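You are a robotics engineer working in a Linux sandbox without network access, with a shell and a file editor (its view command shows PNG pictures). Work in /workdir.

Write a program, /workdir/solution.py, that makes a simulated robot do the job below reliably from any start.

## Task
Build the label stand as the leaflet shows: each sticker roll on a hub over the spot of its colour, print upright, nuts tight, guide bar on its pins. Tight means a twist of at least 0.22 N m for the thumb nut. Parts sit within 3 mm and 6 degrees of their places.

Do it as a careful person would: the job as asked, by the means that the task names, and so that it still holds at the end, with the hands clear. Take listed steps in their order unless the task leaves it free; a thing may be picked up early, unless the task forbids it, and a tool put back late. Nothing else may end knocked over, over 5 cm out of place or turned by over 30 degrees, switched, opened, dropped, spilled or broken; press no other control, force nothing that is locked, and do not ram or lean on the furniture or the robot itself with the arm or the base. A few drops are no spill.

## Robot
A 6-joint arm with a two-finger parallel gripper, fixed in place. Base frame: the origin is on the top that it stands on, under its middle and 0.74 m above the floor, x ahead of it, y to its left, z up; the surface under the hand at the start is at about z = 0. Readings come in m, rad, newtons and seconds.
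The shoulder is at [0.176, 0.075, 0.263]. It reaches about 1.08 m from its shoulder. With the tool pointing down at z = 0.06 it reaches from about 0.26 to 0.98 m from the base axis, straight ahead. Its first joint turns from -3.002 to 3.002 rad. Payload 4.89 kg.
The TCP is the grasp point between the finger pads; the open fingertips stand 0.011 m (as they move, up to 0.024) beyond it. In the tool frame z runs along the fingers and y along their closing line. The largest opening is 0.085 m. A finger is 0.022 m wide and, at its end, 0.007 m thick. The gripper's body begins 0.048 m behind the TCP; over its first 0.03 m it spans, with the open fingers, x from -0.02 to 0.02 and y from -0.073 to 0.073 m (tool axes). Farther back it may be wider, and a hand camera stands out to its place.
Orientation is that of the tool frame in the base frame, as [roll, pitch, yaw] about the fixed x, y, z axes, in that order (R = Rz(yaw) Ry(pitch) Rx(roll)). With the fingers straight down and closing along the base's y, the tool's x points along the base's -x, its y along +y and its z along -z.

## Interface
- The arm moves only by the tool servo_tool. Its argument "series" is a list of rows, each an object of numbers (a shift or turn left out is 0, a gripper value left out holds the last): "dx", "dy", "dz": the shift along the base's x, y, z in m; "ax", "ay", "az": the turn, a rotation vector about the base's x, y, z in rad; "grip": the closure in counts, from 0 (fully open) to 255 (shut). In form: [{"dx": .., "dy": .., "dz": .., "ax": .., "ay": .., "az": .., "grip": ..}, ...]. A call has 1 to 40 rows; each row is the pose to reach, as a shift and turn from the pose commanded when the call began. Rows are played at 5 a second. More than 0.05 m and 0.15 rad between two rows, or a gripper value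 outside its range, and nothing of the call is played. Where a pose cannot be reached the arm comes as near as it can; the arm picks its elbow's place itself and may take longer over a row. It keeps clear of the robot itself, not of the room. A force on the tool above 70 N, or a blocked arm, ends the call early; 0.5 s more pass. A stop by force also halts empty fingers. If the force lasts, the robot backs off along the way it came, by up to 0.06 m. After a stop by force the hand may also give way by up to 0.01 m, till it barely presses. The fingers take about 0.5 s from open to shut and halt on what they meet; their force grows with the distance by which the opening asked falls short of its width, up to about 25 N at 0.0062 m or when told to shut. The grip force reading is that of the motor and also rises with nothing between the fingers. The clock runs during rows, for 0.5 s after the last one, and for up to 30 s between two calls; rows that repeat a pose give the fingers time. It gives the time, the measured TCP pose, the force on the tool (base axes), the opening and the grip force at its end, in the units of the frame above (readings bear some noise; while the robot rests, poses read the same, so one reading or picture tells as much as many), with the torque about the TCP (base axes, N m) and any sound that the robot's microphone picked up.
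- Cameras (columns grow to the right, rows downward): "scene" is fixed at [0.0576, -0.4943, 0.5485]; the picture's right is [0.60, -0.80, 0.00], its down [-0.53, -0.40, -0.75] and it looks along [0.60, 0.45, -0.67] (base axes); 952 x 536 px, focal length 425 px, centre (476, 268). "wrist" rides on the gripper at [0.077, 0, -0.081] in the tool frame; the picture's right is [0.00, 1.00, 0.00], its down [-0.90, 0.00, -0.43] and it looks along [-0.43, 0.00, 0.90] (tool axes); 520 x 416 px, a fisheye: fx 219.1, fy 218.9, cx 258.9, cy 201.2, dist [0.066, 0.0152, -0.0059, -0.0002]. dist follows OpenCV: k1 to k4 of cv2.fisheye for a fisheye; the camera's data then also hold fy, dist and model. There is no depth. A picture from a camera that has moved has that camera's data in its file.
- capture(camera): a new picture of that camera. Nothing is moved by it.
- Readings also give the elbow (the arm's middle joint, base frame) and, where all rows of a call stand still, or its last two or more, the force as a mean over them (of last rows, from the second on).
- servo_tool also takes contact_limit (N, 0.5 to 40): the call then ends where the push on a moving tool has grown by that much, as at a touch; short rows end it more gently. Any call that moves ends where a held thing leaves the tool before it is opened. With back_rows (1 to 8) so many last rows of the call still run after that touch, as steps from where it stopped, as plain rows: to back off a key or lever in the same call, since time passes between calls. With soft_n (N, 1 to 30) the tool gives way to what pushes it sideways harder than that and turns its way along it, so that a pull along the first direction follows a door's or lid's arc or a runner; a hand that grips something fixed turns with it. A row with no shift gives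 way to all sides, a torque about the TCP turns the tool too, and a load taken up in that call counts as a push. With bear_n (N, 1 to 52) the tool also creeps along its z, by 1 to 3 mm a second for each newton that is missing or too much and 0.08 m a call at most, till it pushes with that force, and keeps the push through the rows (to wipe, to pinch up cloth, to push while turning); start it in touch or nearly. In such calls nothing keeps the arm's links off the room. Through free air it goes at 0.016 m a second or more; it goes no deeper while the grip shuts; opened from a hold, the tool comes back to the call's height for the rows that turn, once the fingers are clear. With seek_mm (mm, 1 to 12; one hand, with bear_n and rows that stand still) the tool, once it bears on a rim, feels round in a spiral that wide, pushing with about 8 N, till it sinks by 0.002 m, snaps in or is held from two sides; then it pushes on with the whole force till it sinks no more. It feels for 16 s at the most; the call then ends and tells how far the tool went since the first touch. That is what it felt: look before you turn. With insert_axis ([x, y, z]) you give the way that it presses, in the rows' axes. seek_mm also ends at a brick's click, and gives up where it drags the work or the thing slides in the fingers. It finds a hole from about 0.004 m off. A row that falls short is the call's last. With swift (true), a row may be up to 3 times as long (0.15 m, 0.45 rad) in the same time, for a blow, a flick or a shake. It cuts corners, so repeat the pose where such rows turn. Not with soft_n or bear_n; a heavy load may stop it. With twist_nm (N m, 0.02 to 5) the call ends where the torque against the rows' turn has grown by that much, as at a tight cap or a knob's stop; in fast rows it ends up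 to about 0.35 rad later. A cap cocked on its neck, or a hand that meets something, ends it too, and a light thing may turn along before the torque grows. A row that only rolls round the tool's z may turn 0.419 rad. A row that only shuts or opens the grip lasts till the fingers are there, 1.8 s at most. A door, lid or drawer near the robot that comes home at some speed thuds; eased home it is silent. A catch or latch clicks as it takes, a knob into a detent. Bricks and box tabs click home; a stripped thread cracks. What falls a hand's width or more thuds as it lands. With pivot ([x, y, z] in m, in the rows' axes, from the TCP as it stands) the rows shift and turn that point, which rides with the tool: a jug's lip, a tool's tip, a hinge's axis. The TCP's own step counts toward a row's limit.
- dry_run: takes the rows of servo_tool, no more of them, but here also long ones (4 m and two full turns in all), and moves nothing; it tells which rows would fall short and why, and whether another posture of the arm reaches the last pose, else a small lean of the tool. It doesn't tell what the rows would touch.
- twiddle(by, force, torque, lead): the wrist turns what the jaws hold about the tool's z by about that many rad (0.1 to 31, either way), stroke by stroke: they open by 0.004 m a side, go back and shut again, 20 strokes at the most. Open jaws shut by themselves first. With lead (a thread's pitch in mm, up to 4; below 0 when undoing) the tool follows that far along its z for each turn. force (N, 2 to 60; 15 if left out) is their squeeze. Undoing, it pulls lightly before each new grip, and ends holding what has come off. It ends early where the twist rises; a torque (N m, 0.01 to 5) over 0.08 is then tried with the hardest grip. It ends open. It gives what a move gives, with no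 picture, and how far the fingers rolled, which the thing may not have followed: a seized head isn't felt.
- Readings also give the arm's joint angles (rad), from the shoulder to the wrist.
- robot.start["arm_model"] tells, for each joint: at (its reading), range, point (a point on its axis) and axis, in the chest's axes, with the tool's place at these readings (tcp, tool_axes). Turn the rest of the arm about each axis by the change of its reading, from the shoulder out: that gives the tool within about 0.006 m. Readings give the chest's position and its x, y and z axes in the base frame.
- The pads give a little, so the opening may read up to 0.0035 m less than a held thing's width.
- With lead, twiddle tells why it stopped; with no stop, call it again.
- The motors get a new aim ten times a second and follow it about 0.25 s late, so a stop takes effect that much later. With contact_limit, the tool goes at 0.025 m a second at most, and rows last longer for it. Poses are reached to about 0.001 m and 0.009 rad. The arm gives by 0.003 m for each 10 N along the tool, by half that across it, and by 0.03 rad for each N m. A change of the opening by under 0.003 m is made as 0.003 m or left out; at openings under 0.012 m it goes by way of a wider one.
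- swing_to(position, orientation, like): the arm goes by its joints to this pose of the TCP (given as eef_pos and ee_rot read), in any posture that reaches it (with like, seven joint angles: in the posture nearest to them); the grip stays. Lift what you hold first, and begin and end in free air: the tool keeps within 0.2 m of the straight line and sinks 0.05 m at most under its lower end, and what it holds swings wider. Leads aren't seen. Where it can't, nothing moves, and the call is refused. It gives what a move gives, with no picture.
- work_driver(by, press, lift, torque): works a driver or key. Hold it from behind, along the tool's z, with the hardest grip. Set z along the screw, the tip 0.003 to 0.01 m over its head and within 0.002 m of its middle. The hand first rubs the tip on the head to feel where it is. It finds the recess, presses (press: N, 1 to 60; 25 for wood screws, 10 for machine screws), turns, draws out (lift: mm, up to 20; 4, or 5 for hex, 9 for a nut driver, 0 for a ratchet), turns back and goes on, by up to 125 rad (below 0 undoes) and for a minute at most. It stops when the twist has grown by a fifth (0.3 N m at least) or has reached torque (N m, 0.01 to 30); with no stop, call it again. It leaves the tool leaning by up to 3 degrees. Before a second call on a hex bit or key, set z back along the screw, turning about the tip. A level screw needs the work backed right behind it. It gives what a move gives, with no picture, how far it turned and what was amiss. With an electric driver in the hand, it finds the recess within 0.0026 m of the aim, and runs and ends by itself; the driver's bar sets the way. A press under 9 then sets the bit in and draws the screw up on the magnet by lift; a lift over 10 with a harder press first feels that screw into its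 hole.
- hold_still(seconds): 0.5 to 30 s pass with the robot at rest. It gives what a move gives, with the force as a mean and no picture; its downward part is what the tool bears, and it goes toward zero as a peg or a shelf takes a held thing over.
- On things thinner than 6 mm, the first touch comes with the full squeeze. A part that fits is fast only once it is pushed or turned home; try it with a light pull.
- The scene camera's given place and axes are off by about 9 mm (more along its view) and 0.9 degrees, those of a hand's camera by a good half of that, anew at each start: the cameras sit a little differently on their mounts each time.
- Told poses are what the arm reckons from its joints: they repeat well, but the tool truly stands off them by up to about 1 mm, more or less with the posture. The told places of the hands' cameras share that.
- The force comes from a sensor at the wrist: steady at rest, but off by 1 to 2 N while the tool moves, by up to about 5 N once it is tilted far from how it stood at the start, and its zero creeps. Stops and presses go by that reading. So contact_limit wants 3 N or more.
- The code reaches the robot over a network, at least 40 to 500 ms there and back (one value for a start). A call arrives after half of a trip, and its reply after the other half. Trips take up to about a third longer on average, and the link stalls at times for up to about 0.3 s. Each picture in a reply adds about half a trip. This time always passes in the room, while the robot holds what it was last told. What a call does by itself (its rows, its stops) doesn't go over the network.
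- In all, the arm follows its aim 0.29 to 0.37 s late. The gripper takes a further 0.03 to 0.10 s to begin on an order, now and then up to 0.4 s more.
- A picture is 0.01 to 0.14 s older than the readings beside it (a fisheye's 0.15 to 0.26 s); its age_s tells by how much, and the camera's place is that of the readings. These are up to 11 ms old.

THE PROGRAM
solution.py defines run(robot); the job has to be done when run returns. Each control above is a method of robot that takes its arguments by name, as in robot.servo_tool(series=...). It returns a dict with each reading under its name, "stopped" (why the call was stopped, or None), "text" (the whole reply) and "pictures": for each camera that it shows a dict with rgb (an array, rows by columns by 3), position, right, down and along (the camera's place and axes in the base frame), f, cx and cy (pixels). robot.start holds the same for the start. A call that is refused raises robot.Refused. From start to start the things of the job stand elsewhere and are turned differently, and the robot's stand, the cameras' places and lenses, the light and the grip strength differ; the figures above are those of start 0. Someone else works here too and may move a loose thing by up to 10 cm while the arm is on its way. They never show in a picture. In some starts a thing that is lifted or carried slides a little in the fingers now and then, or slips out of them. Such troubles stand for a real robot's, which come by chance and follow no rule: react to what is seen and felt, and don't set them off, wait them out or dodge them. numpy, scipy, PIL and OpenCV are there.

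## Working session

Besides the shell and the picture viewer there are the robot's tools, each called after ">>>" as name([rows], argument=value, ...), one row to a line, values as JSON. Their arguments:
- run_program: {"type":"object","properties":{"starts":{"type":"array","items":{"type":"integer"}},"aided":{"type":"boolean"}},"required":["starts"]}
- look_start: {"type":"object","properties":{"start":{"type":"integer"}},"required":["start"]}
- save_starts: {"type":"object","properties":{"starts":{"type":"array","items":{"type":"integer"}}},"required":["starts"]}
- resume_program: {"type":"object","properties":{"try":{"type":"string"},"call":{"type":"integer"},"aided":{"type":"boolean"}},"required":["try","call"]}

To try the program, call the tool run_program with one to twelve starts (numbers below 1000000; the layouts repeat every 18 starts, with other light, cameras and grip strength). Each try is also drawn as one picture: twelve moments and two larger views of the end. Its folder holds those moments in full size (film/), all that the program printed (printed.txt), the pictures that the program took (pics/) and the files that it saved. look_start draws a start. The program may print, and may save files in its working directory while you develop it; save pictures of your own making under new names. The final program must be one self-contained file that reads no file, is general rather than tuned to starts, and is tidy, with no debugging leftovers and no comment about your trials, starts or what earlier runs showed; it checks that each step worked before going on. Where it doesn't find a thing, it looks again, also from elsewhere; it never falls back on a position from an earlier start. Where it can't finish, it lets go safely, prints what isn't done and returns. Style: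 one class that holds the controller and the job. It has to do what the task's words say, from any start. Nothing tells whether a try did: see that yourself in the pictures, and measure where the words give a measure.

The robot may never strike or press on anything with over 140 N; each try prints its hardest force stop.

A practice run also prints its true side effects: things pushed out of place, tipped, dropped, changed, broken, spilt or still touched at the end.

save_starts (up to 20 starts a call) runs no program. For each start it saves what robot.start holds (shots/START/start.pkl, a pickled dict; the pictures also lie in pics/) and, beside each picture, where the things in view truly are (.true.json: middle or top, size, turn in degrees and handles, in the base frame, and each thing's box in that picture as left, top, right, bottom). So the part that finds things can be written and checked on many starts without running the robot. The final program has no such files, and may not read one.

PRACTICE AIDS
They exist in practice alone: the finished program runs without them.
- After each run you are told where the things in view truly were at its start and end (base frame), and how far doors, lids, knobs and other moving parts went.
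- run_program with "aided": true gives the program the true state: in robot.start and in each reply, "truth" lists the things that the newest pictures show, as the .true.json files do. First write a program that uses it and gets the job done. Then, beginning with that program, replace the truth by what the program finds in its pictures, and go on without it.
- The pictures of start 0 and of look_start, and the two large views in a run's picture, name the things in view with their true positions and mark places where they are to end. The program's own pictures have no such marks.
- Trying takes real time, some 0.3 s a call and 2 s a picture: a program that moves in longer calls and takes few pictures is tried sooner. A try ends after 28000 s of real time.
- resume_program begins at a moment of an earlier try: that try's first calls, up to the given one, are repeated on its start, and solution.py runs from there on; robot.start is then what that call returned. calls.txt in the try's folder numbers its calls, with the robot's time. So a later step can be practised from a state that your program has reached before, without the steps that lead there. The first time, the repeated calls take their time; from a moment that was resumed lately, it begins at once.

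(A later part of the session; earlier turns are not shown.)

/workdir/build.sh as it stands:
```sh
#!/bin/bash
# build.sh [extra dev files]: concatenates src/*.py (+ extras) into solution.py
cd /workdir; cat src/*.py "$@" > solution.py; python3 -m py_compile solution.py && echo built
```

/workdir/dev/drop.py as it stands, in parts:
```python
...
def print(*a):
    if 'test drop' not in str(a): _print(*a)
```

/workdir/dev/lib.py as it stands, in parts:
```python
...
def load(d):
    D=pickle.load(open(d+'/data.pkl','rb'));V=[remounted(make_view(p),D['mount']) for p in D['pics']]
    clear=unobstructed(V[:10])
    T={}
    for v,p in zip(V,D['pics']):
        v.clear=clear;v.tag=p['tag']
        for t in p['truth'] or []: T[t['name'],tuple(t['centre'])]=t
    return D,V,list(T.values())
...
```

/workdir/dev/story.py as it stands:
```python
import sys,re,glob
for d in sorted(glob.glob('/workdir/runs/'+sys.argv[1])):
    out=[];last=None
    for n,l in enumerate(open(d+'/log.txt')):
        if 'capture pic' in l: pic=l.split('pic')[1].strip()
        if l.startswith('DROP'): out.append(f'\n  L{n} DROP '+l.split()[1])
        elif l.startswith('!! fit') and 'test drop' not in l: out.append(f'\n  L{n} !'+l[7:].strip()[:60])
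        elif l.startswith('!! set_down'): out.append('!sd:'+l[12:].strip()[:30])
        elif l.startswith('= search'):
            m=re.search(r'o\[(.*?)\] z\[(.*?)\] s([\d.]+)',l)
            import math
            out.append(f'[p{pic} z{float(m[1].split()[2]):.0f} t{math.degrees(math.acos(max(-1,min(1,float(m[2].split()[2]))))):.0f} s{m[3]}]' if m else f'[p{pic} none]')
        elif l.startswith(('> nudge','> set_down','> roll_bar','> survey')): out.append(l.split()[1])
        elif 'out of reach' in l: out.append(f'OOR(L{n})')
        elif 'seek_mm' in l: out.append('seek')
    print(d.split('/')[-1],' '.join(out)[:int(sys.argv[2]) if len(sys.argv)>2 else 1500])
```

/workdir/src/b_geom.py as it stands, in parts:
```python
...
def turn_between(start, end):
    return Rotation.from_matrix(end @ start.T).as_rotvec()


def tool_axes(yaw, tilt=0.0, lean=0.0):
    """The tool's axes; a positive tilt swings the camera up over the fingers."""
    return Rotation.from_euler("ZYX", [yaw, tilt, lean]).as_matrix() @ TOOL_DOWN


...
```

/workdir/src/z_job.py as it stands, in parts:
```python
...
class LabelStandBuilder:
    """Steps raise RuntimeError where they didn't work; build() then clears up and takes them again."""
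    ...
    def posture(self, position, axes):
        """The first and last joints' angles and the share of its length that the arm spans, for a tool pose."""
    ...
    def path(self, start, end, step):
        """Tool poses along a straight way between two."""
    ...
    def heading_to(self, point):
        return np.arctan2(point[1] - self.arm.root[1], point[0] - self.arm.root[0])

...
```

>>> run_program(starts=[68,61,62,54,55,56,57,58,59,60,63,67], aided=true)

```text
start 68: the program ran to its end; ended at 992 s after 319 calls; force stops 0; side effects: none; picture: runs/021_start68/film.png
truly, at the start (base frame, m): roll hub middle [0.784, -0.221, 0.023], turned -91.0 degrees; sticker roll middle [0.312, -0.123, 0.02], turned -167.0 degrees; roll hub middle [0.638, -0.045, 0.023], turned 45.0 degrees; sticker roll middle [0.263, -0.326, 0.02], turned 55.0 degrees; roll hub middle [0.81, -0.331, 0.023], turned 49.0 degrees; sticker roll middle [0.392, 0.021, 0.02], turned -173.0 degrees; guide bar middle [0.539, -0.344, 0.009], turned 21.0 degrees; thumb nut middle [0.556, -0.078, 0.009], turned 67.0 degrees; thumb nut middle [0.388, -0.069, 0.009], turned 151.0 degrees; thumb nut middle [0.272, -0.201, 0.009], turned 133.0 degrees; label stand base middle [0.53, -0.22, 0.037], turned -180.0 degrees; leaflet middle [0.533, -0.518, 0.133], turned 179.0 degrees
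truly, at the end (base frame, m): roll hub middle [0.527, -0.232, 0.036], turned -91.0 degrees; sticker roll middle [0.612, -0.233, 0.037], turned 177.0 degrees; roll hub middle [0.443, -0.231, 0.036], turned 45.0 degrees; sticker roll middle [0.528, -0.232, 0.037], turned 40.0 degrees; roll hub middle [0.612, -0.233, 0.036], turned 48.0 degrees; sticker roll middle [0.442, -0.231, 0.037], turned -114.0 degrees; guide bar middle [0.528, -0.178, 0.036], turned 0.0 degrees; thumb nut middle [0.612, -0.233, 0.068], turned 53.0 degrees; thumb nut middle [0.527, -0.232, 0.068], turned 134.0 degrees; thumb nut middle [0.442, -0.231, 0.068], turned 142.0 degrees; label stand base middle [0.527, -0.218, 0.037], turned 180.0 degrees; leaflet middle [0.533, -0.518, 0.133], turned 179.0 degrees
The label stand is built.

start 61: the program ran to its end; ended at 1161 s after 377 calls; force stops 0; side effects: none; picture: runs/021_start61/film.png
truly, at the start (base frame, m): roll hub middle [0.726, -0.353, 0.023], turned 129.0 degrees; sticker roll middle [0.285, -0.136, 0.02], turned 166.0 degrees; roll hub middle [0.866, -0.262, 0.023], turned 97.0 degrees; sticker roll middle [0.294, -0.267, 0.02], turned -173.0 degrees; roll hub middle [0.713, -0.165, 0.023], turned 99.0 degrees; sticker roll middle [0.386, -0.024, 0.02], turned -11.0 degrees; guide bar middle [0.548, -0.351, 0.009], turned 161.0 degrees; thumb nut middle [0.792, -0.258, 0.009], turned 8.0 degrees; thumb nut middle [0.559, -0.039, 0.009], turned -76.0 degrees; thumb nut middle [0.414, -0.096, 0.009], turned -103.0 degrees; label stand base middle [0.53, -0.22, 0.037], turned -180.0 degrees; leaflet middle [0.548, -0.516, 0.133], turned 180.0 degrees
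truly, at the end (base frame, m): roll hub middle [0.528, -0.232, 0.036], turned 127.0 degrees; sticker roll middle [0.614, -0.233, 0.037], turned 166.0 degrees; roll hub middle [0.613, -0.233, 0.036], turned 97.0 degrees; sticker roll middle [0.529, -0.231, 0.037], turned 172.0 degrees; roll hub middle [0.444, -0.23, 0.036], turned 96.0 degrees; sticker roll middle [0.445, -0.23, 0.037], turned -23.0 degrees; guide bar middle [0.529, -0.177, 0.036], turned 179.0 degrees; thumb nut middle [0.613, -0.233, 0.068], turned -9.0 degrees; thumb nut middle [0.528, -0.231, 0.068], turned -91.0 degrees; thumb nut middle [0.443, -0.23, 0.068], turned -119.0 degrees; label stand base middle [0.529, -0.217, 0.037], turned 179.0 degrees; leaflet middle [0.548, -0.516, 0.133], turned 180.0 degrees
Step for the roll: the roll slipped out of the fingers.
Step for the roll: the roll slipped out of the fingers.
The label stand is built.

start 62: the program ran to its end; ended at 384 s after 206 calls; force stops 0; side effects: none; picture: runs/021_start62/film.png
truly, at the start (base frame, m): roll hub middle [0.181, 0.761, 0.023], turned 93.0 degrees; sticker roll middle [0.062, 0.483, 0.02], turned 40.0 degrees; roll hub middle [0.07, 0.646, 0.023], turned 64.0 degrees; sticker roll middle [0.485, 0.315, 0.02], turned 4.0 degrees; roll hub middle [0.393, 0.861, 0.023], turned 71.0 degrees; sticker roll middle [0.06, 0.324, 0.02], turned 174.0 degrees; guide bar middle [0.352, 0.495, 0.009], turned -90.0 degrees; thumb nut middle [0.18, 0.886, 0.009], turned -158.0 degrees; thumb nut middle [0.048, 0.737, 0.009], turned -56.0 degrees; thumb nut middle [0.162, 0.38, 0.009], turned 7.0 degrees; label stand base middle [0.27, 0.58, 0.037], turned -90.0 degrees; handheld scanner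 middle [0.235, 0.245, 0.011], turned -89.0 degrees; leaflet middle [0.564, 0.58, 0.133], turned -90.0 degrees; battery pack middle [0.375, 0.235, 0.011], turned -94.0 degrees
truly, at the end (base frame, m): roll hub middle [0.285, 0.58, 0.036], turned 93.0 degrees; sticker roll middle [0.062, 0.482, 0.02], turned 41.0 degrees; roll hub middle [0.285, 0.495, 0.036], turned 64.0 degrees; sticker roll middle [0.284, 0.58, 0.037], turned 7.0 degrees; roll hub middle [0.284, 0.665, 0.036], turned 71.0 degrees; sticker roll middle [0.284, 0.496, 0.037], turned -156.0 degrees; guide bar middle [0.352, 0.495, 0.009], turned -90.0 degrees; thumb nut middle [0.18, 0.886, 0.009], turned -158.0 degrees; thumb nut middle [0.048, 0.737, 0.009], turned -56.0 degrees; thumb nut middle [0.162, 0.38, 0.009], turned 7.0 degrees; handheld scanner middle [0.235, 0.245, 0.011], turned -89.0 degrees; handheld scanner middle [0.235, 0.16, 0.011], turned -88.0 degrees; label stand base middle [0.27, 0.58, 0.037], turned -90.0 degrees
Step for the roll: the roll slipped out of the fingers.
Step for the roll: the arm fell short of a pose.
Step for the roll: the arm fell short of a pose.
Step for the roll: the arm fell short of a pose.
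Step for the roll: the arm fell short of a pose.
Step for the roll: the arm fell short of a pose.
Not done: roll, nut, nut, nut, guide bar

start 54: the program ran to its end; ended at 964 s after 325 calls; force stops 0; side effects: none; picture: runs/021_start54/film.png
truly, at the start (base frame, m): roll hub middle [1.02, -0.089, 0.023], turned 78.0 degrees; sticker roll middle [0.507, -0.223, 0.02], turned 74.0 degrees; roll hub middle [0.867, -0.065, 0.023], turned -44.0 degrees; sticker roll middle [0.485, -0.337, 0.02], turned 102.0 degrees; roll hub middle [0.937, -0.212, 0.023], turned 53.0 degrees; sticker roll middle [0.551, -0.004, 0.02], turned -45.0 degrees; guide bar middle [0.695, -0.356, 0.009], turned -11.0 degrees; thumb nut middle [0.766, -0.067, 0.009], turned -15.0 degrees; thumb nut middle [0.48, -0.148, 0.009], turned 74.0 degrees; thumb nut middle [0.729, 0.017, 0.009], turned 44.0 degrees; handheld scanner middle [0.395, -0.185, 0.011], turned -179.0 degrees; battery pack middle [0.385, -0.325, 0.011], turned 176.0 degrees; handheld scanner middle [0.31, -0.185, 0.011], turned -178.0 degrees; battery pack middle [0.3, -0.325, 0.011], turned 179.0 degrees; label stand base middle [0.73, -0.22, 0.037], turned -180.0 degrees; leaflet middle [0.72, -0.518, 0.133], turned -179.0 degrees
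truly, at the end (base frame, m): roll hub middle [0.813, -0.234, 0.036], turned 47.0 degrees; sticker roll middle [0.813, -0.235, 0.037], turned 104.0 degrees; roll hub middle [0.644, -0.232, 0.036], turned -45.0 degrees; sticker roll middle [0.729, -0.233, 0.037], turned 56.0 degrees; roll hub middle [0.728, -0.233, 0.036], turned 53.0 degrees; sticker roll middle [0.643, -0.232, 0.037], turned -106.0 degrees; guide bar middle [0.729, -0.179, 0.036], turned -1.0 degrees; thumb nut middle [0.813, -0.234, 0.068], turned -22.0 degrees; thumb nut middle [0.643, -0.232, 0.068], turned 61.0 degrees; thumb nut middle [0.728, -0.233, 0.068], turned 37.0 degrees; label stand base middle [0.728, -0.219, 0.037], turned 179.0 degrees; leaflet middle [0.72, -0.518, 0.133], turned -179.0 degrees
The label stand is built.

start 55: the program ran to its end; ended at 1011 s after 326 calls; force stops 0; side effects: none; picture: runs/021_start55/film.png
truly, at the start (base frame, m): roll hub middle [0.975, -0.231, 0.023], turned -9.0 degrees; sticker roll middle [0.381, -0.226, 0.02], turned 162.0 degrees; roll hub middle [0.872, -0.308, 0.023], turned 147.0 degrees; sticker roll middle [0.397, -0.312, 0.02], turned -2.0 degrees; roll hub middle [0.67, -0.087, 0.023], turned -170.0 degrees; sticker roll middle [0.585, -0.059, 0.02], turned 19.0 degrees; guide bar middle [0.63, -0.321, 0.009], turned 1.0 degrees; thumb nut middle [0.869, -0.196, 0.009], turned 73.0 degrees; thumb nut middle [0.832, -0.123, 0.009], turned -17.0 degrees; thumb nut middle [0.501, -0.001, 0.009], turned 105.0 degrees; label stand base middle [0.63, -0.22, 0.037], turned -180.0 degrees; handheld scanner middle [0.295, -0.185, 0.011], turned -179.0 degrees
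truly, at the end (base frame, m): roll hub middle [0.713, -0.233, 0.036], turned -10.0 degrees; sticker roll middle [0.714, -0.233, 0.037], turned 176.0 degrees; roll hub middle [0.628, -0.232, 0.036], turned 146.0 degrees; sticker roll middle [0.629, -0.232, 0.037], turned -8.0 degrees; roll hub middle [0.543, -0.23, 0.036], turned -172.0 degrees; sticker roll middle [0.543, -0.23, 0.037], turned 18.0 degrees; guide bar middle [0.629, -0.178, 0.036], turned -1.0 degrees; thumb nut middle [0.713, -0.233, 0.068], turned 58.0 degrees; thumb nut middle [0.628, -0.232, 0.068], turned -33.0 degrees; thumb nut middle [0.543, -0.23, 0.068], turned 87.0 degrees; label stand base middle [0.629, -0.218, 0.037], turned 179.0 degrees; leaflet middle [0.646, -0.498, 0.133], turned 176.0 degrees
The label stand is built.

start 56: the program ran to its end; ended at 1013 s after 323 calls; force stops 0; side effects: none; picture: runs/021_start56/film.png
truly, at the start (base frame, m): roll hub middle [0.961, -0.183, 0.023], turned -17.0 degrees; sticker roll middle [0.633, -0.163, 0.02], turned 178.0 degrees; roll hub middle [0.92, -0.42, 0.023], turned -21.0 degrees; sticker roll middle [0.432, -0.29, 0.02], turned 88.0 degrees; roll hub middle [0.83, -0.185, 0.023], turned 157.0 degrees; sticker roll middle [0.505, -0.136, 0.02], turned -7.0 degrees; guide bar middle [0.734, -0.363, 0.009], turned -2.0 degrees; thumb nut middle [0.518, -0.01, 0.009], turned 58.0 degrees; thumb nut middle [0.662, -0.038, 0.009], turned -32.0 degrees; thumb nut middle [0.748, -0.177, 0.009], turned -105.0 degrees; handheld scanner middle [0.295, -0.235, 0.011], turned -179.0 degrees; label stand base middle [0.63, -0.27, 0.037], turned -180.0 degrees; battery pack middle [0.285, -0.375, 0.011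], turned 176.0 degrees; handheld scanner middle [0.21, -0.235, 0.011], turned -178.0 degrees; leaflet middle [0.602, -0.537, 0.133], turned 171.0 degrees; battery pack middle [0.2, -0.375, 0.011], turned 179.0 degrees
truly, at the end (base frame, m): roll hub middle [0.63, -0.283, 0.036], turned -23.0 degrees; sticker roll middle [0.715, -0.282, 0.037], turned 162.0 degrees; roll hub middle [0.714, -0.283, 0.036], turned -23.0 degrees; sticker roll middle [0.63, -0.283, 0.037], turned 87.0 degrees; roll hub middle [0.545, -0.282, 0.036], turned 157.0 degrees; sticker roll middle [0.546, -0.282, 0.037], turned 52.0 degrees; guide bar middle [0.63, -0.228, 0.036], turned 0.0 degrees; thumb nut middle [0.544, -0.282, 0.068], turned 42.0 degrees; thumb nut middle [0.629, -0.282, 0.068], turned -40.0 degrees; thumb nut middle [0.714, -0.283, 0.068], turned -128.0 degrees; label stand base middle [0.629, -0.268, 0.037], turned 180.0 degrees; leaflet middle [0.602, -0.537, 0.133], turned 171.0 degrees
The label stand is built.

start 57: the program ran to its end; ended at 988 s after 317 calls; force stops 0; side effects: none; picture: runs/021_start57/film.png
truly, at the start (base frame, m): roll hub middle [0.76, -0.148, 0.023], turned 37.0 degrees; sticker roll middle [0.586, -0.077, 0.02], turned 15.0 degrees; roll hub middle [0.963, -0.347, 0.023], turned -25.0 degrees; sticker roll middle [0.376, -0.359, 0.02], turned 88.0 degrees; roll hub middle [0.793, -0.03, 0.023], turned -29.0 degrees; sticker roll middle [0.5, -0.12, 0.02], turned 11.0 degrees; guide bar middle [0.675, -0.395, 0.009], turned -18.0 degrees; thumb nut middle [0.888, -0.218, 0.009], turned 24.0 degrees; thumb nut middle [0.709, -0.041, 0.009], turned 91.0 degrees; thumb nut middle [0.403,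 -0.119, 0.009], turned 111.0 degrees; handheld scanner middle [0.295, -0.235, 0.011], turned -179.0 degrees; handheld scanner middle [0.21, -0.235, 0.011], turned -178.0 degrees; label stand base middle [0.63, -0.27, 0.037], turned -180.0 degrees; battery pack middle [0.285, -0.375, 0.011], turned 176.0 degrees
truly, at the end (base frame, m): roll hub middle [0.545, -0.281, 0.036], turned 36.0 degrees; sticker roll middle [0.715, -0.283, 0.037], turned 149.0 degrees; roll hub middle [0.714, -0.283, 0.036], turned -54.0 degrees; sticker roll middle [0.629, -0.282, 0.037], turned 87.0 degrees; roll hub middle [0.629, -0.282, 0.036], turned -29.0 degrees; sticker roll middle [0.545, -0.282, 0.037], turned -65.0 degrees; guide bar middle [0.63, -0.228, 0.036], turned -1.0 degrees; thumb nut middle [0.714, -0.283, 0.068], turned 1.0 degrees; thumb nut middle [0.629, -0.282, 0.068], turned 73.0 degrees; thumb nut middle [0.544, -0.281, 0.068], turned 103.0 degrees; label stand base middle [0.629, -0.268, 0.037], turned 179.0 degrees; leaflet middle [0.583, -0.559, 0.133], turned -180.0 degrees
The label stand is built.

start 58: the program ran to its end; ended at 1265 s after 453 calls; force stops 0; side effects: none; picture: runs/021_start58/film.png
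truly, at the start (base frame, m): roll hub middle [0.872, -0.179, 0.023], turned 159.0 degrees; sticker roll middle [0.697, -0.121, 0.02], turned 129.0 degrees; roll hub middle [0.958, -0.087, 0.023], turned 85.0 degrees; sticker roll middle [0.442, -0.429, 0.02], turned 64.0 degrees; roll hub middle [0.984, -0.278, 0.023], turned -90.0 degrees; sticker roll middle [0.484, -0.182, 0.02], turned -178.0 degrees; guide bar middle [0.68, -0.376, 0.009], turned 170.0 degrees; thumb nut middle [0.837, -0.033, 0.009], turned 156.0 degrees; thumb nut middle [0.561, 0.034, 0.009], turned -20.0 degrees; thumb nut middle [0.608, -0.107, 0.009], turned -155.0 degrees; battery pack middle [0.335, -0.375, 0.011], turned 176.0 degrees; battery pack middle [0.25, -0.375, 0.011], turned 179.0 degrees; handheld scanner middle [0.345, -0.235, 0.011], turned -179.0 degrees; handheld scanner middle [0.26, -0.235, 0.011], turned -178.0 degrees; leaflet middle [0.0, -0.564, 0.133], turned -180.0 degrees; leaflet middle [0.715, -0.558, 0.133], turned -178.0 degrees
truly, at the end (base frame, m): roll hub middle [0.594, -0.282, 0.036], turned 158.0 degrees; sticker roll middle [0.763, -0.283, 0.037], turned 82.0 degrees; roll hub middle [0.679, -0.282, 0.036], turned -90.0 degrees; sticker roll middle [0.679, -0.283, 0.037], turned 3.0 degrees; roll hub middle [0.763, -0.284, 0.036], turned -143.0 degrees; sticker roll middle [0.594, -0.282, 0.037], turned -178.0 degrees; guide bar middle [0.68, -0.229, 0.036], turned 180.0 degrees; thumb nut middle [0.764, -0.283, 0.068], turned 139.0 degrees; thumb nut middle [0.594, -0.282, 0.068], turned -41.0 degrees; thumb nut middle [0.679, -0.283, 0.068], turned -176.0 degrees; label stand base middle [0.679, -0.269, 0.037], turned 179.0 degrees;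 leaflet middle [0.715, -0.558, 0.133], turned -178.0 degrees
Step for the hub: the hub slipped out of the fingers.
Step for the hub: the hub slipped out of the fingers.
The label stand is built.

start 59: the program ran to its end; ended at 1076 s after 338 calls; force stops 0; side effects: none; picture: runs/021_start59/film.png
truly, at the start (base frame, m): roll hub middle [0.772, -0.183, 0.023], turned 142.0 degrees; sticker roll middle [0.36, -0.316, 0.02], turned 163.0 degrees; roll hub middle [0.902, -0.25, 0.023], turned 84.0 degrees; sticker roll middle [0.332, -0.408, 0.02], turned -13.0 degrees; roll hub middle [0.804, -0.433, 0.023], turned 57.0 degrees; sticker roll middle [0.397, -0.095, 0.02], turned -133.0 degrees; guide bar middle [0.571, -0.393, 0.009], turned 178.0 degrees; thumb nut middle [0.585, -0.028, 0.009], turned 163.0 degrees; thumb nut middle [0.599, -0.121, 0.009], turned 74.0 degrees; thumb nut middle [0.516, -0.157, 0.009], turned 115.0 degrees; label stand base middle [0.58, -0.27, 0.037], turned -180.0 degrees; leaflet middle [0.532, -0.559, 0.133], turned -179.0 degrees; handheld scanner middle [0.245, -0.235, 0.011], turned -179.0 degrees; battery pack middle [0.235, -0.375, 0.011], turned 176.0 degrees; handheld scanner middle [0.16, -0.235, 0.011], turned -178.0 degrees
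truly, at the end (base frame, m): roll hub middle [0.493, -0.28, 0.036], turned 141.0 degrees; sticker roll middle [0.664, -0.283, 0.037], turned 100.0 degrees; roll hub middle [0.664, -0.283, 0.036], turned 78.0 degrees; sticker roll middle [0.579, -0.282, 0.037], turned -60.0 degrees; roll hub middle [0.578, -0.281, 0.036], turned 60.0 degrees; sticker roll middle [0.494, -0.279, 0.037], turned -131.0 degrees; guide bar middle [0.579, -0.227, 0.036], turned 179.0 degrees; thumb nut middle [0.578, -0.281, 0.068], turned 147.0 degrees; thumb nut middle [0.663, -0.282, 0.068], turned 58.0 degrees; thumb nut middle [0.493, -0.28, 0.068], turned 107.0 degrees; label stand base middle [0.578, -0.267, 0.037], turned 179.0 degrees; leaflet middle [0.532, -0.559, 0.133], turned -179.0 degrees
The label stand is built.

start 60: the program ran to its end; ended at 1254 s after 401 calls; force stops 0; side effects: none; picture: runs/021_start60/film.png
truly, at the start (base frame, m): roll hub middle [0.715, -0.209, 0.023], turned 122.0 degrees; sticker roll middle [0.481, -0.011, 0.02], turned 170.0 degrees; roll hub middle [0.723, -0.328, 0.023], turned 92.0 degrees; sticker roll middle [0.292, -0.287, 0.02], turned 48.0 degrees; roll hub middle [0.842, -0.28, 0.023], turned -87.0 degrees; sticker roll middle [0.353, -0.09, 0.02], turned 74.0 degrees; guide bar middle [0.55, -0.381, 0.009], turned 173.0 degrees; thumb nut middle [0.821, -0.094, 0.009], turned 32.0 degrees; thumb nut middle [0.336, -0.38, 0.009], turned -27.0 degrees; thumb nut middle [0.447, -0.153, 0.009], turned 29.0 degrees; battery pack middle [0.185, -0.375, 0.011], turned 176.0 degrees; battery pack middle [0.1, -0.375, 0.011], turned 179.0 degrees; leaflet middle [0.532, -0.536, 0.133], turned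 175.0 degrees; handheld scanner middle [0.195, -0.235, 0.011], turned -179.0 degrees; handheld scanner middle [0.11, -0.235, 0.011], turned -178.0 degrees; leaflet middle [-0.15, -0.564, 0.133], turned -180.0 degrees
truly, at the end (base frame, m): roll hub middle [0.444, -0.28, 0.036], turned 122.0 degrees; sticker roll middle [0.614, -0.283, 0.037], turned 140.0 degrees; roll hub middle [0.528, -0.281, 0.036], turned 50.0 degrees; sticker roll middle [0.529, -0.282, 0.037], turned 47.0 degrees; roll hub middle [0.614, -0.283, 0.036], turned -89.0 degrees; sticker roll middle [0.444, -0.281, 0.037], turned 103.0 degrees; guide bar middle [0.53, -0.227, 0.036], turned 179.0 degrees; thumb nut middle [0.614, -0.283, 0.068], turned 18.0 degrees; thumb nut middle [0.529, -0.282, 0.068], turned -44.0 degrees; thumb nut middle [0.444, -0.28, 0.068], turned -2.0 degrees; label stand base middle [0.529, -0.268, 0.037], turned 179.0 degrees; leaflet middle [0.532, -0.536, 0.133], turned 175.0 degrees
Step for the hub: the hub slipped out of the fingers.
The label stand is built.

start 63: the program ran to its end; ended at 1065 s after 357 calls; force stops 0; side effects: none; picture: runs/021_start63/film.png
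truly, at the start (base frame, m): roll hub middle [0.532, -0.415, 0.023], turned -142.0 degrees; sticker roll middle [0.323, -0.244, 0.02], turned 65.0 degrees; roll hub middle [0.601, 0.005, 0.023], turned 162.0 degrees; sticker roll middle [0.497, -0.101, 0.02], turned 169.0 degrees; roll hub middle [0.817, -0.335, 0.023], turned -118.0 degrees; sticker roll middle [0.316, -0.158, 0.02], turned -169.0 degrees; guide bar middle [0.349, -0.411, 0.009], turned 179.0 degrees; thumb nut middle [0.377, 0.005, 0.009], turned -101.0 degrees; thumb nut middle [0.593, -0.144, 0.009], turned 118.0 degrees; thumb nut middle [0.396, -0.073, 0.009], turned -7.0 degrees; leaflet middle [0.529, -0.572, 0.133], turned -180.0 degrees; battery pack middle [0.185, -0.375, 0.011], turned 176.0 degrees; battery pack middle [0.1, -0.375, 0.011], turned 179.0 degrees
truly, at the end (base frame, m): roll hub middle [0.529, -0.281, 0.036], turned -122.0 degrees; sticker roll middle [0.613, -0.282, 0.037], turned -10.0 degrees; roll hub middle [0.444, -0.281, 0.036], turned 157.0 degrees; sticker roll middle [0.529, -0.281, 0.037], turned 148.0 degrees; roll hub middle [0.614, -0.282, 0.036], turned -119.0 degrees; sticker roll middle [0.443, -0.28, 0.037], turned -169.0 degrees; guide bar middle [0.529, -0.228, 0.036], turned 179.0 degrees; thumb nut middle [0.444, -0.28, 0.068], turned -110.0 degrees; thumb nut middle [0.614, -0.283, 0.068], turned 109.0 degrees; thumb nut middle [0.529, -0.282, 0.068], turned -17.0 degrees; label stand base middle [0.529, -0.268, 0.037], turned 179.0 degrees; leaflet middle [0.529, -0.572, 0.133], turned -180.0 degrees
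Step for the hub: the hub slipped out of the fingers.
The label stand is built.

start 67: the program ran to its end; ended at 1024 s after 313 calls; force stops 0; side effects: none; picture: runs/021_start67/film.png
truly, at the start (base frame, m): roll hub middle [0.885, -0.309, 0.023], turned 18.0 degrees; sticker roll middle [0.714, -0.143, 0.02], turned -118.0 degrees; roll hub middle [0.812, -0.074, 0.023], turned -5.0 degrees; sticker roll middle [0.422, -0.193, 0.02], turned 88.0 degrees; roll hub middle [0.999, -0.207, 0.023], turned -36.0 degrees; sticker roll middle [0.493, -0.476, 0.02], turned -159.0 degrees; guide bar middle [0.644, -0.381, 0.009], turned -10.0 degrees; thumb nut middle [0.584, -0.125, 0.009], turned -172.0 degrees; thumb nut middle [0.824, -0.385, 0.009], turned 101.0 degrees; thumb nut middle [0.863, -0.186, 0.009], turned -16.0 degrees; label stand base middle [0.68, -0.27, 0.037], turned -180.0 degrees; handheld scanner middle [0.345, -0.235, 0.011], turned -179.0 degrees; battery pack middle [0.335, -0.375, 0.011], turned 176.0 degrees; handheld scanner middle [0.26, -0.235, 0.011], turned -178.0 degrees; battery pack middle [0.25, -0.375, 0.011], turned 179.0 degrees; leaflet middle [0.77, -0.563, 0.133], turned 178.0 degrees
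truly, at the end (base frame, m): roll hub middle [0.68, -0.282, 0.036], turned -102.0 degrees; sticker roll middle [0.766, -0.282, 0.037], turned -179.0 degrees; roll hub middle [0.595, -0.282, 0.036], turned -6.0 degrees; sticker roll middle [0.679, -0.282, 0.037], turned 118.0 degrees; roll hub middle [0.765, -0.283, 0.036], turned -36.0 degrees; sticker roll middle [0.595, -0.281, 0.037], turned -160.0 degrees; guide bar middle [0.679, -0.228, 0.036], turned 0.0 degrees; thumb nut middle [0.594, -0.282, 0.068], turned 173.0 degrees; thumb nut middle [0.764, -0.283, 0.068], turned 92.0 degrees; thumb nut middle [0.679, -0.282, 0.068], turned -30.0 degrees; label stand base middle [0.679, -0.268, 0.037], turned 180.0 degrees; leaflet middle [0.77, -0.563, 0.133], turned 178.0 degrees
The label stand is built.
```

```bash
cd /workdir && python3 dev/story.py '021_*' 600; n=$(grep -n '!! fit the roll slipped' runs/021_start62/log.txt | head -1 | cut -d: -f1); sed -n "$((n-22)),$((n+50))p" runs/021_start62/log.txt | cut -c1-260
```

```text
021_start54 seek seek
021_start55 survey
021_start56 seek seek
021_start57 seek
021_start58 
  L93 !the hub slipped out of the fingers [p24 z42 t113 s0.75] nudge [p29 z42 t112 s0.71] set_down [p35 z-0 t0 s0.83] 
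  L233 !the hub slipped out of the fingers [p53 z7 t15 s0.91] set_down [p59 z-0 t0 s0.78]
021_start59 survey
021_start60 seek 
  L95 !the hub slipped out of the fingers [p27 z40 t111 s0.66] nudge [p32 z29 t113 s0.66] set_down [p38 z0 t0 s0.79]
021_start61 seek seek 
  L179 !the roll slipped out of the fingers [p38 z-1 t3 s0.76] 
  L291 !the roll slipped out of the fingers [p59 z-1 t9 s0.80]
021_start62 
  L249 !the roll slipped out of the fingers OOR(L262) 
  L266 !the arm fell short of a pose OOR(L279) 
  L283 !the arm fell short of a pose OOR(L296) 
  L300 !the arm fell short of a pose OOR(L313) 
  L317 !the arm fell short of a pose OOR(L330) 
  L334 !the arm fell short of a pose
021_start63 
  L87 !the hub slipped out of the fingers [p23 z-1 t0 s0.84] survey
021_start67 
021_start68 seek
  #149 t279.2 servo  [284.5 580.2  51.2] [ 52.4 -17.2  -0.1] F [0.1, -1.3, 0.5] op 0.0668  
  #150 t281.3 servo  [284.4 580.2 134.9] [ 52.4 -17.2  -0.1] F [0.5, -1.2, -0.2] op 0.0668  
  #151 t283.3 servo  [283.9 580.1 135.2] [52.3  0.  -0.1] F [0.2, -1.0, 0.0] op 0.0664  
  #152 t284.8 servo  [283.9 580.1 135.1] [52.4  0.  -0.1] F [0.1, -1.1, 0.0] op 0.0853  
  #153 capture pic44
= follow_stand True [284.47 579.96  -0.32] 90.07
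= height_on_stand -2.5709162119590817e-05 
> fit roll 2
> fetch roll red
> hover_over roll red o[ 62.5 482.2  -0.3] z[0. 0. 1.] s0.78
  #154 t288.2 servo  [ 62.2 481.8 134.6] [ 7.5  0.  -0.2] F [0.3, -0.6, -0.1] op 0.0853  
  #155 capture pic45
> grip roll red o[ 62.  482.5  -0.3] z[0. 0. 1.] s0.93
  #156 t290.1 servo  [ 62.4 481.9 134.5] [ 7.5  0.  -0.2] F [0.4, -0.9, -0.3] op 0.0684  
  #157 t291.6 servo  [ 61.9 483.  134.7] [ 7.5  0.  -0.2] F [0.3, -1.1, 0.2] op 0.0684  
  #158 t295.8 servo {'contact_limit': 5.0} [ 61.2 482.5  71.6] [ 7.5  0.  -0.2] F [0.1, -0.7, 0.3] op 0.0684  
  #159 capture pic46
  #160 t297.7 servo  [ 62.  483.1  71.9] [ 7.5  0.  -0.2] F [0.1, -0.8, 0.2] op 0.0684  
  #161 t300.6 servo {'contact_limit': 5.0} [ 62.  482.5  31.1] [ 7.5  0.  -0.2] F [0.4, -1.0, 0.3] op 0.0684  
  #162 t302.8 servo  [ 62.  482.4  31.1] [ 7.5  0.  -0.2] F [0.3, -1.3, 0.3] op 0.054  
  #163 capture pic47
  #164 t304.8 servo  [ 61.8 482.2 119.2] [ 7.5 -0.1  0.2] F [0.4, -1.1, -0.5] op 0.0 stopped in row 5: the held thing left the tool; the commanded pose is  
!! fit the roll slipped out of the fingers
  #165 t306.2 servo  [ 61.5 482.1 135.3] [ 7.5 -0.2  0.2] F [0.0, -0.9, -0.2] op 0.0  
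  #166 t308.1 servo  [ 61.5 482.1 135.3] [ 7.5 -0.2  0.2] F [0.2, -1.0, -0.3] op 0.0853  
> fit roll 2
  #167 t311.2 servo  [284.3 664.9 134.9] [7.5 0.1 0. ] F [-0.4, -1.2, -0.3] op 0.0853  
  #168 t312.4 servo  [284.2 664.9 135. ] [7.5 0.  0. ] F [-0.1, -1.1, -0.4] op 0.0853  
  #169 capture pic48
= follow_stand True [284.58 579.84  -0.32] 90.17
= height_on_stand None 
  #170 t314.2 servo  [284.2 664.9 135. ] [7.5 0.  0. ] F [-0.2, -1.1, -0.1] op 0.0853  
> retrieve roll red
> look_from_three_sides [0.0618 0.4822 0.1192]
  #171 t316.6 servo  [284.2 664.9 309.8] [7.5 0.  0. ] F [0.2, -1.0, -0.4] op 0.0853  
  #172 t319.8 servo  [ 69.2 377.5 310.2] [87.1 -0.2  0.1] F [0.0, -0.9, 0.2] op 0.0853  {'out of reach, approached as far as the arm can': "row 12 (row 12: the arm would meet the robot's body; short by 0.012 m and 0.052 rad)"}
!! look_from_three_sides the arm fell short of a pose
!! search the arm fell short of a pose
!! retrieve the arm fell short of a pose
!! fit the arm fell short of a pose
  #173 t321.1 servo  [ 69.3 377.7 310.1] [87.  -0.1  0.1] F [0.2, -0.7, 0.2] op 0.0853  
> fit roll 2
  #174 t324.3 servo  [284.2 665.  309.4] [87.  -0.1  0.2] F [0.4, -0.9, 0.1] op 0.0853  
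  #175 t326.6 servo  [284.  665.4 134.9] [87.  -0.1  0.1] F [0.0, -0.6, 0.2] op 0.0853  
  #176 t327.9 servo  [284.1 665.5 135.1] [87.  -0.1  0.1] F [0.1, -0.7, 0.1] op 0.0853  
  #177 capture pic49
= follow_stand True [284.38 579.76  -0.32] 89.96
= height_on_stand None 
  #178 t329.6 servo  [284.1 665.5 135.1] [87.  -0.1  0.1] F [0.0, -0.6, 0.1] op 0.0853  
> retrieve roll red
> look_from_three_sides [0.0618 0.4822 0.1192]
  #179 t332.0 servo  [284.3 665.4 309.9] [87.  -0.1  0.1] F [0.3, -0.9, -0.1] op 0.0853  
  #180 t335.1 servo  [ 68.5 377.1 309.4] [89.8 -0.1 -0.2] F [0.2, -0.8, -0.1] op 0.0853  {'out of reach, approached as far as the arm can': "row 11 (row 11: the arm would meet the robot's body; short by 0.01 m and 0.0 rad)"}
!! look_from_three_sides the arm fell short of a pose
!! search the arm fell short of a pose
!! retrieve the arm fell short of a pose
!! fit the arm fell short of a pose
  #181 t336.3 servo  [ 68.6 377.4 309.4] [89.8 -0.1 -0.1] F [0.1, -1.1, -0.2] op 0.0853  
> fit roll 2
  #182 t339.5 servo  [284.4 665.2 309.8] [89.8  0.4  0.1] F [-0.1, -0.9, -0.2] op 0.0853  
  #183 t341.8 servo  [284.2 665.2 135.5] [89.8  0.3  0. ] F [0.0, -1.0, 0.2] op 0.0853  
  #184 t343.1 servo  [284.2 665.1 135.6] [89.8  0.3  0. ] F [-0.1, -0.9, 0.0] op 0.0853  
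  #185 capture pic50
= follow_stand True [284.2  579.74  -0.32] 89.97
= height_on_stand None 
  #186 t344.8 servo  [284.2 665.1 135.6] [89.8  0.3  0. ] F [-0.1, -1.2, 0.1] op 0.0853  
> retrieve roll red
> look_from_three_sides [0.0618 0.4822 0.1192]
  #187 t347.1 servo  [284.2 665.3 310.7] [89.8  0.3  0. ] F [0.3, -0.9, -0.4] op 0.0853  
  #188 t350.2 servo  [ 67.8 377.  310.3] [89.8  0.3  0. ] F [0.4, -0.8, -0.2] op 0.0853  {'out of reach, approached as far as the arm can': "row 11 (row 11: the arm would meet the robot's body; short by 0.009 m and 0.0 rad)"}
!! look_from_three_sides the arm fell short of a pose
!! search the arm fell short of a pose
!! retrieve the arm fell short of a pose
```

```bash
cd /workdir && cat > dev/dry.py <<'E'

def run(robot):
    job=LabelStandBuilder(robot)
    def dry(p,a):
        poses=job.path((job.aim,job.aim_axes),(np.array(p),a),0.04)[::-1][::6][::-1]
        rows=[dict(zip(("dx", "dy", "dz", "ax", "ay", "az"),map(float, np.r_[position - job.aim, turn_between(job.aim_axes, axes)]))) for position, axes in poses]
        return robot.dry_run(series=rows)
    for p,a in (([0.068,0.367,0.31],tool_axes(np.pi/2)),([0.28,0.6,0.1],tool_axes(0.1)),([0.28,1.6,0.1],tool_axes(0.1))):
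        r=dry(p,a);print({k:v for k,v in r.items() if k!='pictures'})
    import time
    side=np.sign(job.aim[1]);t=time.time()
    print(job.arm.root,job.aim)
    for z in (0.03,0.15):
        for y in np.arange(0.1,0.5,0.05)*side:
            s=''
            for x in np.arange(-0.1,0.45,0.05):
                p=np.array([x,y,z]);a=tool_axes(job.heading_to(p));r=dry(p,a)
                s+=('X' if 'short' in r['text'] else '.')+('c' if job.posture(p,a).cramped else ' ')
            print(z,round(y,2),s)
    print(time.time()-t)
E
./build.sh dev/dry.py
```

```text
built
```

>>> run_program(starts=[62,68], aided=true)

```text
start 62: the program ran to its end; ended at 42 s after 179 calls; force stops 0; side effects: none; picture: runs/022_start62/film.png
truly, at the start (base frame, m): roll hub middle [0.181, 0.761, 0.023], turned 93.0 degrees; sticker roll middle [0.062, 0.483, 0.02], turned 40.0 degrees; roll hub middle [0.07, 0.646, 0.023], turned 64.0 degrees; sticker roll middle [0.485, 0.315, 0.02], turned 4.0 degrees; roll hub middle [0.393, 0.861, 0.023], turned 71.0 degrees; sticker roll middle [0.06, 0.324, 0.02], turned 174.0 degrees; guide bar middle [0.352, 0.495, 0.009], turned -90.0 degrees; thumb nut middle [0.18, 0.886, 0.009], turned -158.0 degrees; thumb nut middle [0.048, 0.737, 0.009], turned -56.0 degrees; thumb nut middle [0.162, 0.38, 0.009], turned 7.0 degrees; label stand base middle [0.27, 0.58, 0.037], turned -90.0 degrees; handheld scanner middle [0.235, 0.245, 0.011], turned -89.0 degrees; leaflet middle [0.564, 0.58, 0.133], turned -90.0 degrees; battery pack middle [0.375, 0.235, 0.011], turned -94.0 degrees
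truly, at the end (base frame, m): roll hub middle [0.181, 0.761, 0.023], turned 93.0 degrees; sticker roll middle [0.062, 0.483, 0.02], turned 40.0 degrees; roll hub middle [0.07, 0.646, 0.023], turned 64.0 degrees; sticker roll middle [0.485, 0.315, 0.02], turned 4.0 degrees; roll hub middle [0.393, 0.861, 0.023], turned 71.0 degrees; sticker roll middle [0.06, 0.324, 0.02], turned 174.0 degrees; guide bar middle [0.352, 0.495, 0.009], turned -90.0 degrees; thumb nut middle [0.18, 0.886, 0.009], turned -158.0 degrees; thumb nut middle [0.048, 0.737, 0.009], turned -56.0 degrees; thumb nut middle [0.162, 0.38, 0.009], turned 7.0 degrees; label stand base middle [0.27, 0.58, 0.037], turned -90.0 degrees; handheld scanner middle [0.235, 0.245, 0.011], turned -89.0 degrees; leaflet middle [0.564, 0.58, 0.133], turned -90.0 degrees; battery pack middle [0.375, 0.235, 0.011], turned -94.0 degrees
61, 0.023], 'size': [0.058, 0.058, 0.046], 'yaw': 93.0, 'tilt': 0, 'foot_top_z': [0.0, 0.046]}, {'name': 'sticker roll', 'centre': [0.062, 0.483, 0.02], 'size': [0.054, 0.054, 0.04], 'yaw': 40.0, 'tilt': 0, 'foot_top_z': [0.0, 0.04]}, {'name': 'roll hub', 'centre': [0.07, 0.646, 0.023], 'size': [0.058, 0.058, 0.046], 'yaw': 64.0, 'tilt': 0, 'foot_top_z': [0.0, 0.046]}, {'name': 'sticker roll', 'centre': [0.485, 0.315, 0.02], 'size': [0.054, 0.054, 0.04], 'yaw': 4.0, 'tilt': 0, 'foot_top_z': [0.0, 0.04]}, {'name': 'roll hub', 'centre': [0.393, 0.861, 0.023], 'size': [0.058, 0.058, 0.046], 'yaw': 71.0, 'tilt': 0, 'foot_top_z': [0.0, 0.046]}, {'name': 'sticker roll', 'centre': [0.06, 0.324, 0.02], 'size': [0.054, 0.054, 0.04], 'yaw': 174.0, 'tilt': 0, 'foot_top_z': [0.0, 0.04]}, {'name': 'guide bar', 'centre': [0.352, 0.495, 0.009], 'size': [0.248, 0.018, 0.018], 'yaw': -90.0, 'tilt':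 0, 'foot_top_z': [0.0, 0.018]}, {'name': 'thumb nut', 'centre': [0.18, 0.886, 0.009], 'size': [0.038, 0.038, 0.018], 'yaw': -158.0, 'tilt': 0, 'foot_top_z': [0.0, 0.018]}, {'name': 'thumb nut', 'centre': [0.048, 0.737, 0.009], 'size': [0.038, 0.038, 0.018], 'yaw': -56.0, 'tilt': 0, 'foot_top_z': [0.0, 0.018]}, {'name': 'thumb nut', 'centre': [0.162, 0.38, 0.009], 'size': [0.038, 0.038, 0.018], 'yaw': 7.0, 'tilt': 0, 'foot_top_z': [0.0, 0.018]}, {'name': 'label stand base', 'centre': [0.27, 0.58, 0.037], 'size': [0.256, 0.108, 0.073], 'yaw': -90.0, 'tilt': 0, 'foot_top_z': [0.0, 0.073]}, {'name': 'handheld scanner', 'centre': [0.235, 0.245, 0.011], 'size': [0.056, 0.14, 0.022], 'yaw': -89.0, 'tilt': 0, 'foot_top_z': [0.0, 0.022]}, {'name': 'leaflet', 'centre': [0.564, 0.58, 0.133], 'size': [0.42, 0.193, 0.265], 'yaw': -90.0, 'tilt': 0, 'foot_top_z': [0.0, 0.265]}, {'name': 'battery pack', 'centre': [0.375, 0.235, 0.011], 'size': [0.041, 0.057, 0.021], 'yaw': -94.0, 'tilt': 0, 'foot_top_z': [0.0, 0.021]}]}
[0.06   0.     0.2631] [0.2253 0.4978 0.3278]
0.03 0.1 XcXcXcXcXcXcXcXcXc. . 
0.03 0.15 XcXcXcXcXcXcXcXc.c. . 
0.03 0.2 XcXcXcXcXcXcXcXc. . . 
0.03 0.25 .cXcXcXcXcXc.c. . . . 
0.03 0.3 . . .c.c.c. . . . . . 
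0.03 0.35 . . . . . . . . . . . 
0.03 0.4 . . . . . . . . . . . 
0.03 0.45 . . . . . . . . . . . 
0.15 0.1 XcXcXcXcXcXcXcXc. . . 
0.15 0.15 XcXcXcXcXcXcXc.c. . . 
0.15 0.2 XcXcXcXcXcXc.c. . . . 
0.15 0.25 X X X XcXcX . . . . . 
0.15 0.3 . . . . . . . . . . . 
0.15 0.35 . . . . . . . . . . . 
0.15 0.4 . . . . . . . . . . . 
0.15 0.45 . . . . . . . . . . . 
29.695658922195435

start 68: the program crashed; ended at 0 s after 3 calls; force stops 0; side effects: none; picture: runs/022_start68/film.png
truly, at the start (base frame, m): roll hub middle [0.784, -0.221, 0.023], turned -91.0 degrees; sticker roll middle [0.312, -0.123, 0.02], turned -167.0 degrees; roll hub middle [0.638, -0.045, 0.023], turned 45.0 degrees; sticker roll middle [0.263, -0.326, 0.02], turned 55.0 degrees; roll hub middle [0.81, -0.331, 0.023], turned 49.0 degrees; sticker roll middle [0.392, 0.021, 0.02], turned -173.0 degrees; guide bar middle [0.539, -0.344, 0.009], turned 21.0 degrees; thumb nut middle [0.556, -0.078, 0.009], turned 67.0 degrees; thumb nut middle [0.388, -0.069, 0.009], turned 151.0 degrees; thumb nut middle [0.272, -0.201, 0.009], turned 133.0 degrees; label stand base middle [0.53, -0.22, 0.037], turned -180.0 degrees; leaflet middle [0.533, -0.518, 0.133], turned 179.0 degrees
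truly, at the end (base frame, m): roll hub middle [0.784, -0.221, 0.023], turned -91.0 degrees; sticker roll middle [0.312, -0.123, 0.02], turned -167.0 degrees; roll hub middle [0.638, -0.045, 0.023], turned 45.0 degrees; sticker roll middle [0.263, -0.326, 0.02], turned 55.0 degrees; roll hub middle [0.81, -0.331, 0.023], turned 49.0 degrees; sticker roll middle [0.392, 0.021, 0.02], turned -173.0 degrees; guide bar middle [0.539, -0.344, 0.009], turned 21.0 degrees; thumb nut middle [0.556, -0.078, 0.009], turned 67.0 degrees; thumb nut middle [0.388, -0.069, 0.009], turned 151.0 degrees; thumb nut middle [0.272, -0.201, 0.009], turned 133.0 degrees; label stand base middle [0.53, -0.22, 0.037], turned -180.0 degrees; leaflet middle [0.533, -0.518, 0.133], turned 179.0 degrees
ped': None, 'text': 'every row is in reach', 'every row is in reach': '', 'truth': [{'name': 'roll hub', 'centre': [0.784, -0.221, 0.023], 'size': [0.058, 0.058, 0.046], 'yaw': -91.0, 'tilt': 0, 'foot_top_z': [0.0, 0.046]}, {'name': 'sticker roll', 'centre': [0.312, -0.123, 0.02], 'size': [0.054, 0.054, 0.04], 'yaw': -167.0, 'tilt': 0, 'foot_top_z': [0.0, 0.04]}, {'name': 'roll hub', 'centre': [0.638, -0.045, 0.023], 'size': [0.058, 0.058, 0.046], 'yaw': 45.0, 'tilt': 0, 'foot_top_z': [0.0, 0.046]}, {'name': 'sticker roll', 'centre': [0.263, -0.326, 0.02], 'size': [0.054, 0.054, 0.04], 'yaw': 55.0, 'tilt': 0, 'foot_top_z': [0.0, 0.04]}, {'name': 'roll hub', 'centre': [0.81, -0.331, 0.023], 'size': [0.058, 0.058, 0.046], 'yaw': 49.0, 'tilt': 0, 'foot_top_z': [0.0, 0.046]}, {'name': 'sticker roll', 'centre': [0.392, 0.021, 0.02], 'size': [0.054, 0.054, 0.04], 'yaw': -173.0, 'tilt': 0, 'foot_top_z': [0.0, 0.04]}, {'name': 'guide bar', 'centre': [0.539, -0.344, 0.009], 'size': [0.248, 0.018, 0.018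], 'yaw': 21.0, 'tilt': 0, 'foot_top_z': [0.0, 0.018]}, {'name': 'thumb nut', 'centre': [0.556, -0.078, 0.009], 'size': [0.038, 0.038, 0.018], 'yaw': 67.0, 'tilt': 0, 'foot_top_z': [0.0, 0.018]}, {'name': 'thumb nut', 'centre': [0.388, -0.069, 0.009], 'size': [0.038, 0.038, 0.018], 'yaw': 151.0, 'tilt': 0, 'foot_top_z': [0.0, 0.018]}, {'name': 'thumb nut', 'centre': [0.272, -0.201, 0.009], 'size': [0.038, 0.038, 0.018], 'yaw': 133.0, 'tilt': 0, 'foot_top_z': [0.0, 0.018]}, {'name': 'label stand base', 'centre': [0.53, -0.22, 0.037], 'size': [0.256, 0.108, 0.073], 'yaw': -180.0, 'tilt': 0, 'foot_top_z': [0.0, 0.073]}, {'name': 'leaflet', 'centre': [0.533, -0.518, 0.133], 'size': [0.42, 0.193, 0.265], 'yaw': 179.0, 'tilt': 0, 'foot_top_z': [0.0, 0.265]}]}
Traceback (most recent call last):
  File "solution.py", line 1451, in run
    r=dry(p,a);print({k:v for k,v in r.items() if k!='pictures'})
  File "solution.py", line 1449, in dry
    return robot.dry_run(series=rows)
           ~~~~~~~~~~~~~^^^^^^^^^^^^^
Refused: 1.5705900000000002 is not a number from -1.5 to 1.5
```

```bash
cd /workdir && sed "s/'truth'.*//" runs/022_start62/printed.txt | head -4 | cut -c1-900; python3 - <<'E'
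import pickle,numpy as np
for s in range(18):
    S=pickle.load(open(f'/workdir/shots/{s}/start.pkl','rb'));print(s,S['eef_pos'],np.round(S['ee_rot'],2),np.round(S['pictures']['scene']['position'],2),S['joint angles'])
E
```

```text
{'stopped': None, 'text': "would fall short: row 3 (row 3: the arm would meet the robot's body; short by 0.019 m and 0.14 rad; no clear posture reaches the last pose from here; it does with the tool turned by [-0.192, -0.192, 0.0] rad about the base axes)", 'would fall short': "row 3 (row 3: the arm would meet the robot's body; short by 0.019 m and 0.14 rad; no clear posture reaches the last pose from here; it does with the tool turned by [-0.192, -0.192, 0.0] rad about the base axes)", 
{'stopped': None, 'text': 'every row is in reach', 'every row is in reach': '', 
{'stopped': None, 'text': 'would fall short: row 3, 4, 5, 6 (row 3: joint 3 at its end (1 is at the shoulder); short by 0.099 m and 0.0 rad; no clear posture reaches the last pose from here)', 'would fall short': 'row 3, 4, 5, 6 (row 3: joint 3 at its end (1 is at the shoulder); short by 0.099 m and 0.0 rad; no clear posture reaches the last pose from here)', 
[0.06   0.     0.2631] [0.2253 0.4978 0.3278]
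0 [0.49, -0.42, 0.2999] [ 3.14  0.   -3.14] [ 0.06 -0.49  0.55] [-0.998, 0.276, 0.0, 1.632, 1.909, 1.571, -0.998]
1 [0.4203, 0.1167, 0.3266] [-3.14 -0.   -3.14] [ 0.06 -0.5   0.55] [-0.047, -0.295, 0.0, 2.126, 1.827, 1.571, -0.049]
2 [0.2958, -0.5721, 0.3211] [-3.14  0.    3.14] [ 0.4  -0.49  0.71] [-1.398, 0.302, 0.0, 1.543, 1.845, 1.571, -1.396]
3 [0.4919, -0.1729, 0.3028] [-3.14  0.   -3.14] [0.22 0.49 0.71] [-0.674, -0.047, 0.0, 1.991, 1.946, 1.571, -0.675]
4 [0.6454, -0.0199, 0.2831] [ 3.14  0.   -3.14] [ 0.22 -0.49  0.55] [-0.265, 0.257, 0.0, 1.705, 1.96, 1.571, -0.265]
5 [0.5477, -0.0629, 0.3245] [3.14 0.   3.14] [ 0.23 -0.5   0.55] [-0.405, 0.002, 0.0, 1.885, 1.885, 1.571, -0.403]
6 [0.2098, -0.5414, 0.317] [ 3.14  0.   -3.14] [ 0.4 -0.5  0.7] [-1.541, 0.173, 0.0, 1.716, 1.89, 1.571, -1.541]
7 [0.4781, 0.0319, 0.3134] [ 3.14  0.   -3.14] [ 0.05 -0.49  0.55] [-0.25, -0.175, 0.0, 2.073, 1.899, 1.571, -0.25]
8 [0.1532, 0.5069, 0.2952] [-3.14  0.    3.14] [ 0.39 -0.49  0.55] [1.126, 0.084, 0.0, 1.878, 1.962, 1.571, 1.126]
9 [0.5617, 0.1385, 0.2396] [ 3.14 -0.    3.14] [ 0.05 -0.49  0.71] [0.009, 0.157, 0.0, 1.951, 2.108, 1.571, 0.01]
10 [0.4265, -0.2481, 0.3483] [ 3.14  0.   -3.14] [0.41 0.64 0.71] [-0.902, -0.138, 0.0, 1.95, 1.81, 1.571, -0.902]
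11 [0.1023, -0.4903, 0.3022] [3.14 0.   3.14] [ 0.39 -0.65  0.7 ] [-1.761, 0.021, 0.0, 1.925, 1.944, 1.571, -1.759]
12 [0.46, -0.0524, 0.2607] [ 3.14  0.   -3.14] [ 0.41 -0.5   0.71] [-0.469, -0.161, 0.0, 2.208, 2.047, 1.571, -0.468]
13 [0.5222, -0.1295, 0.3222] [3.14 0.   3.14] [ 0.41 -0.5   0.55] [-0.557, -0.026, 0.0, 1.918, 1.892, 1.571, -0.557]
14 [0.5852, 0.0492, 0.3052] [3.14 0.   3.14] [ 0.05 -0.49  0.71] [-0.164, 0.103, 0.0, 1.829, 1.932, 1.571, -0.164]
15 [0.5269, -0.135, 0.3014] [-3.14  0.   -3.14] [ 0.05 -0.49  0.71] [-0.562, 0.007, 0.0, 1.941, 1.948, 1.571, -0.562]
16 [0.368, -0.4094, 0.2406] [-3.14  0.   -3.14] [0.4  0.49 0.55] [-1.19, 0.136, 0.0, 1.974, 2.11, 1.571, -1.19]
17 [0.267, -0.4428, 0.3403] [-3.14  0.   -3.14] [0.4  0.64 0.55] [-1.412, -0.017, 0.0, 1.861, 1.843, 1.571, -1.412]
```

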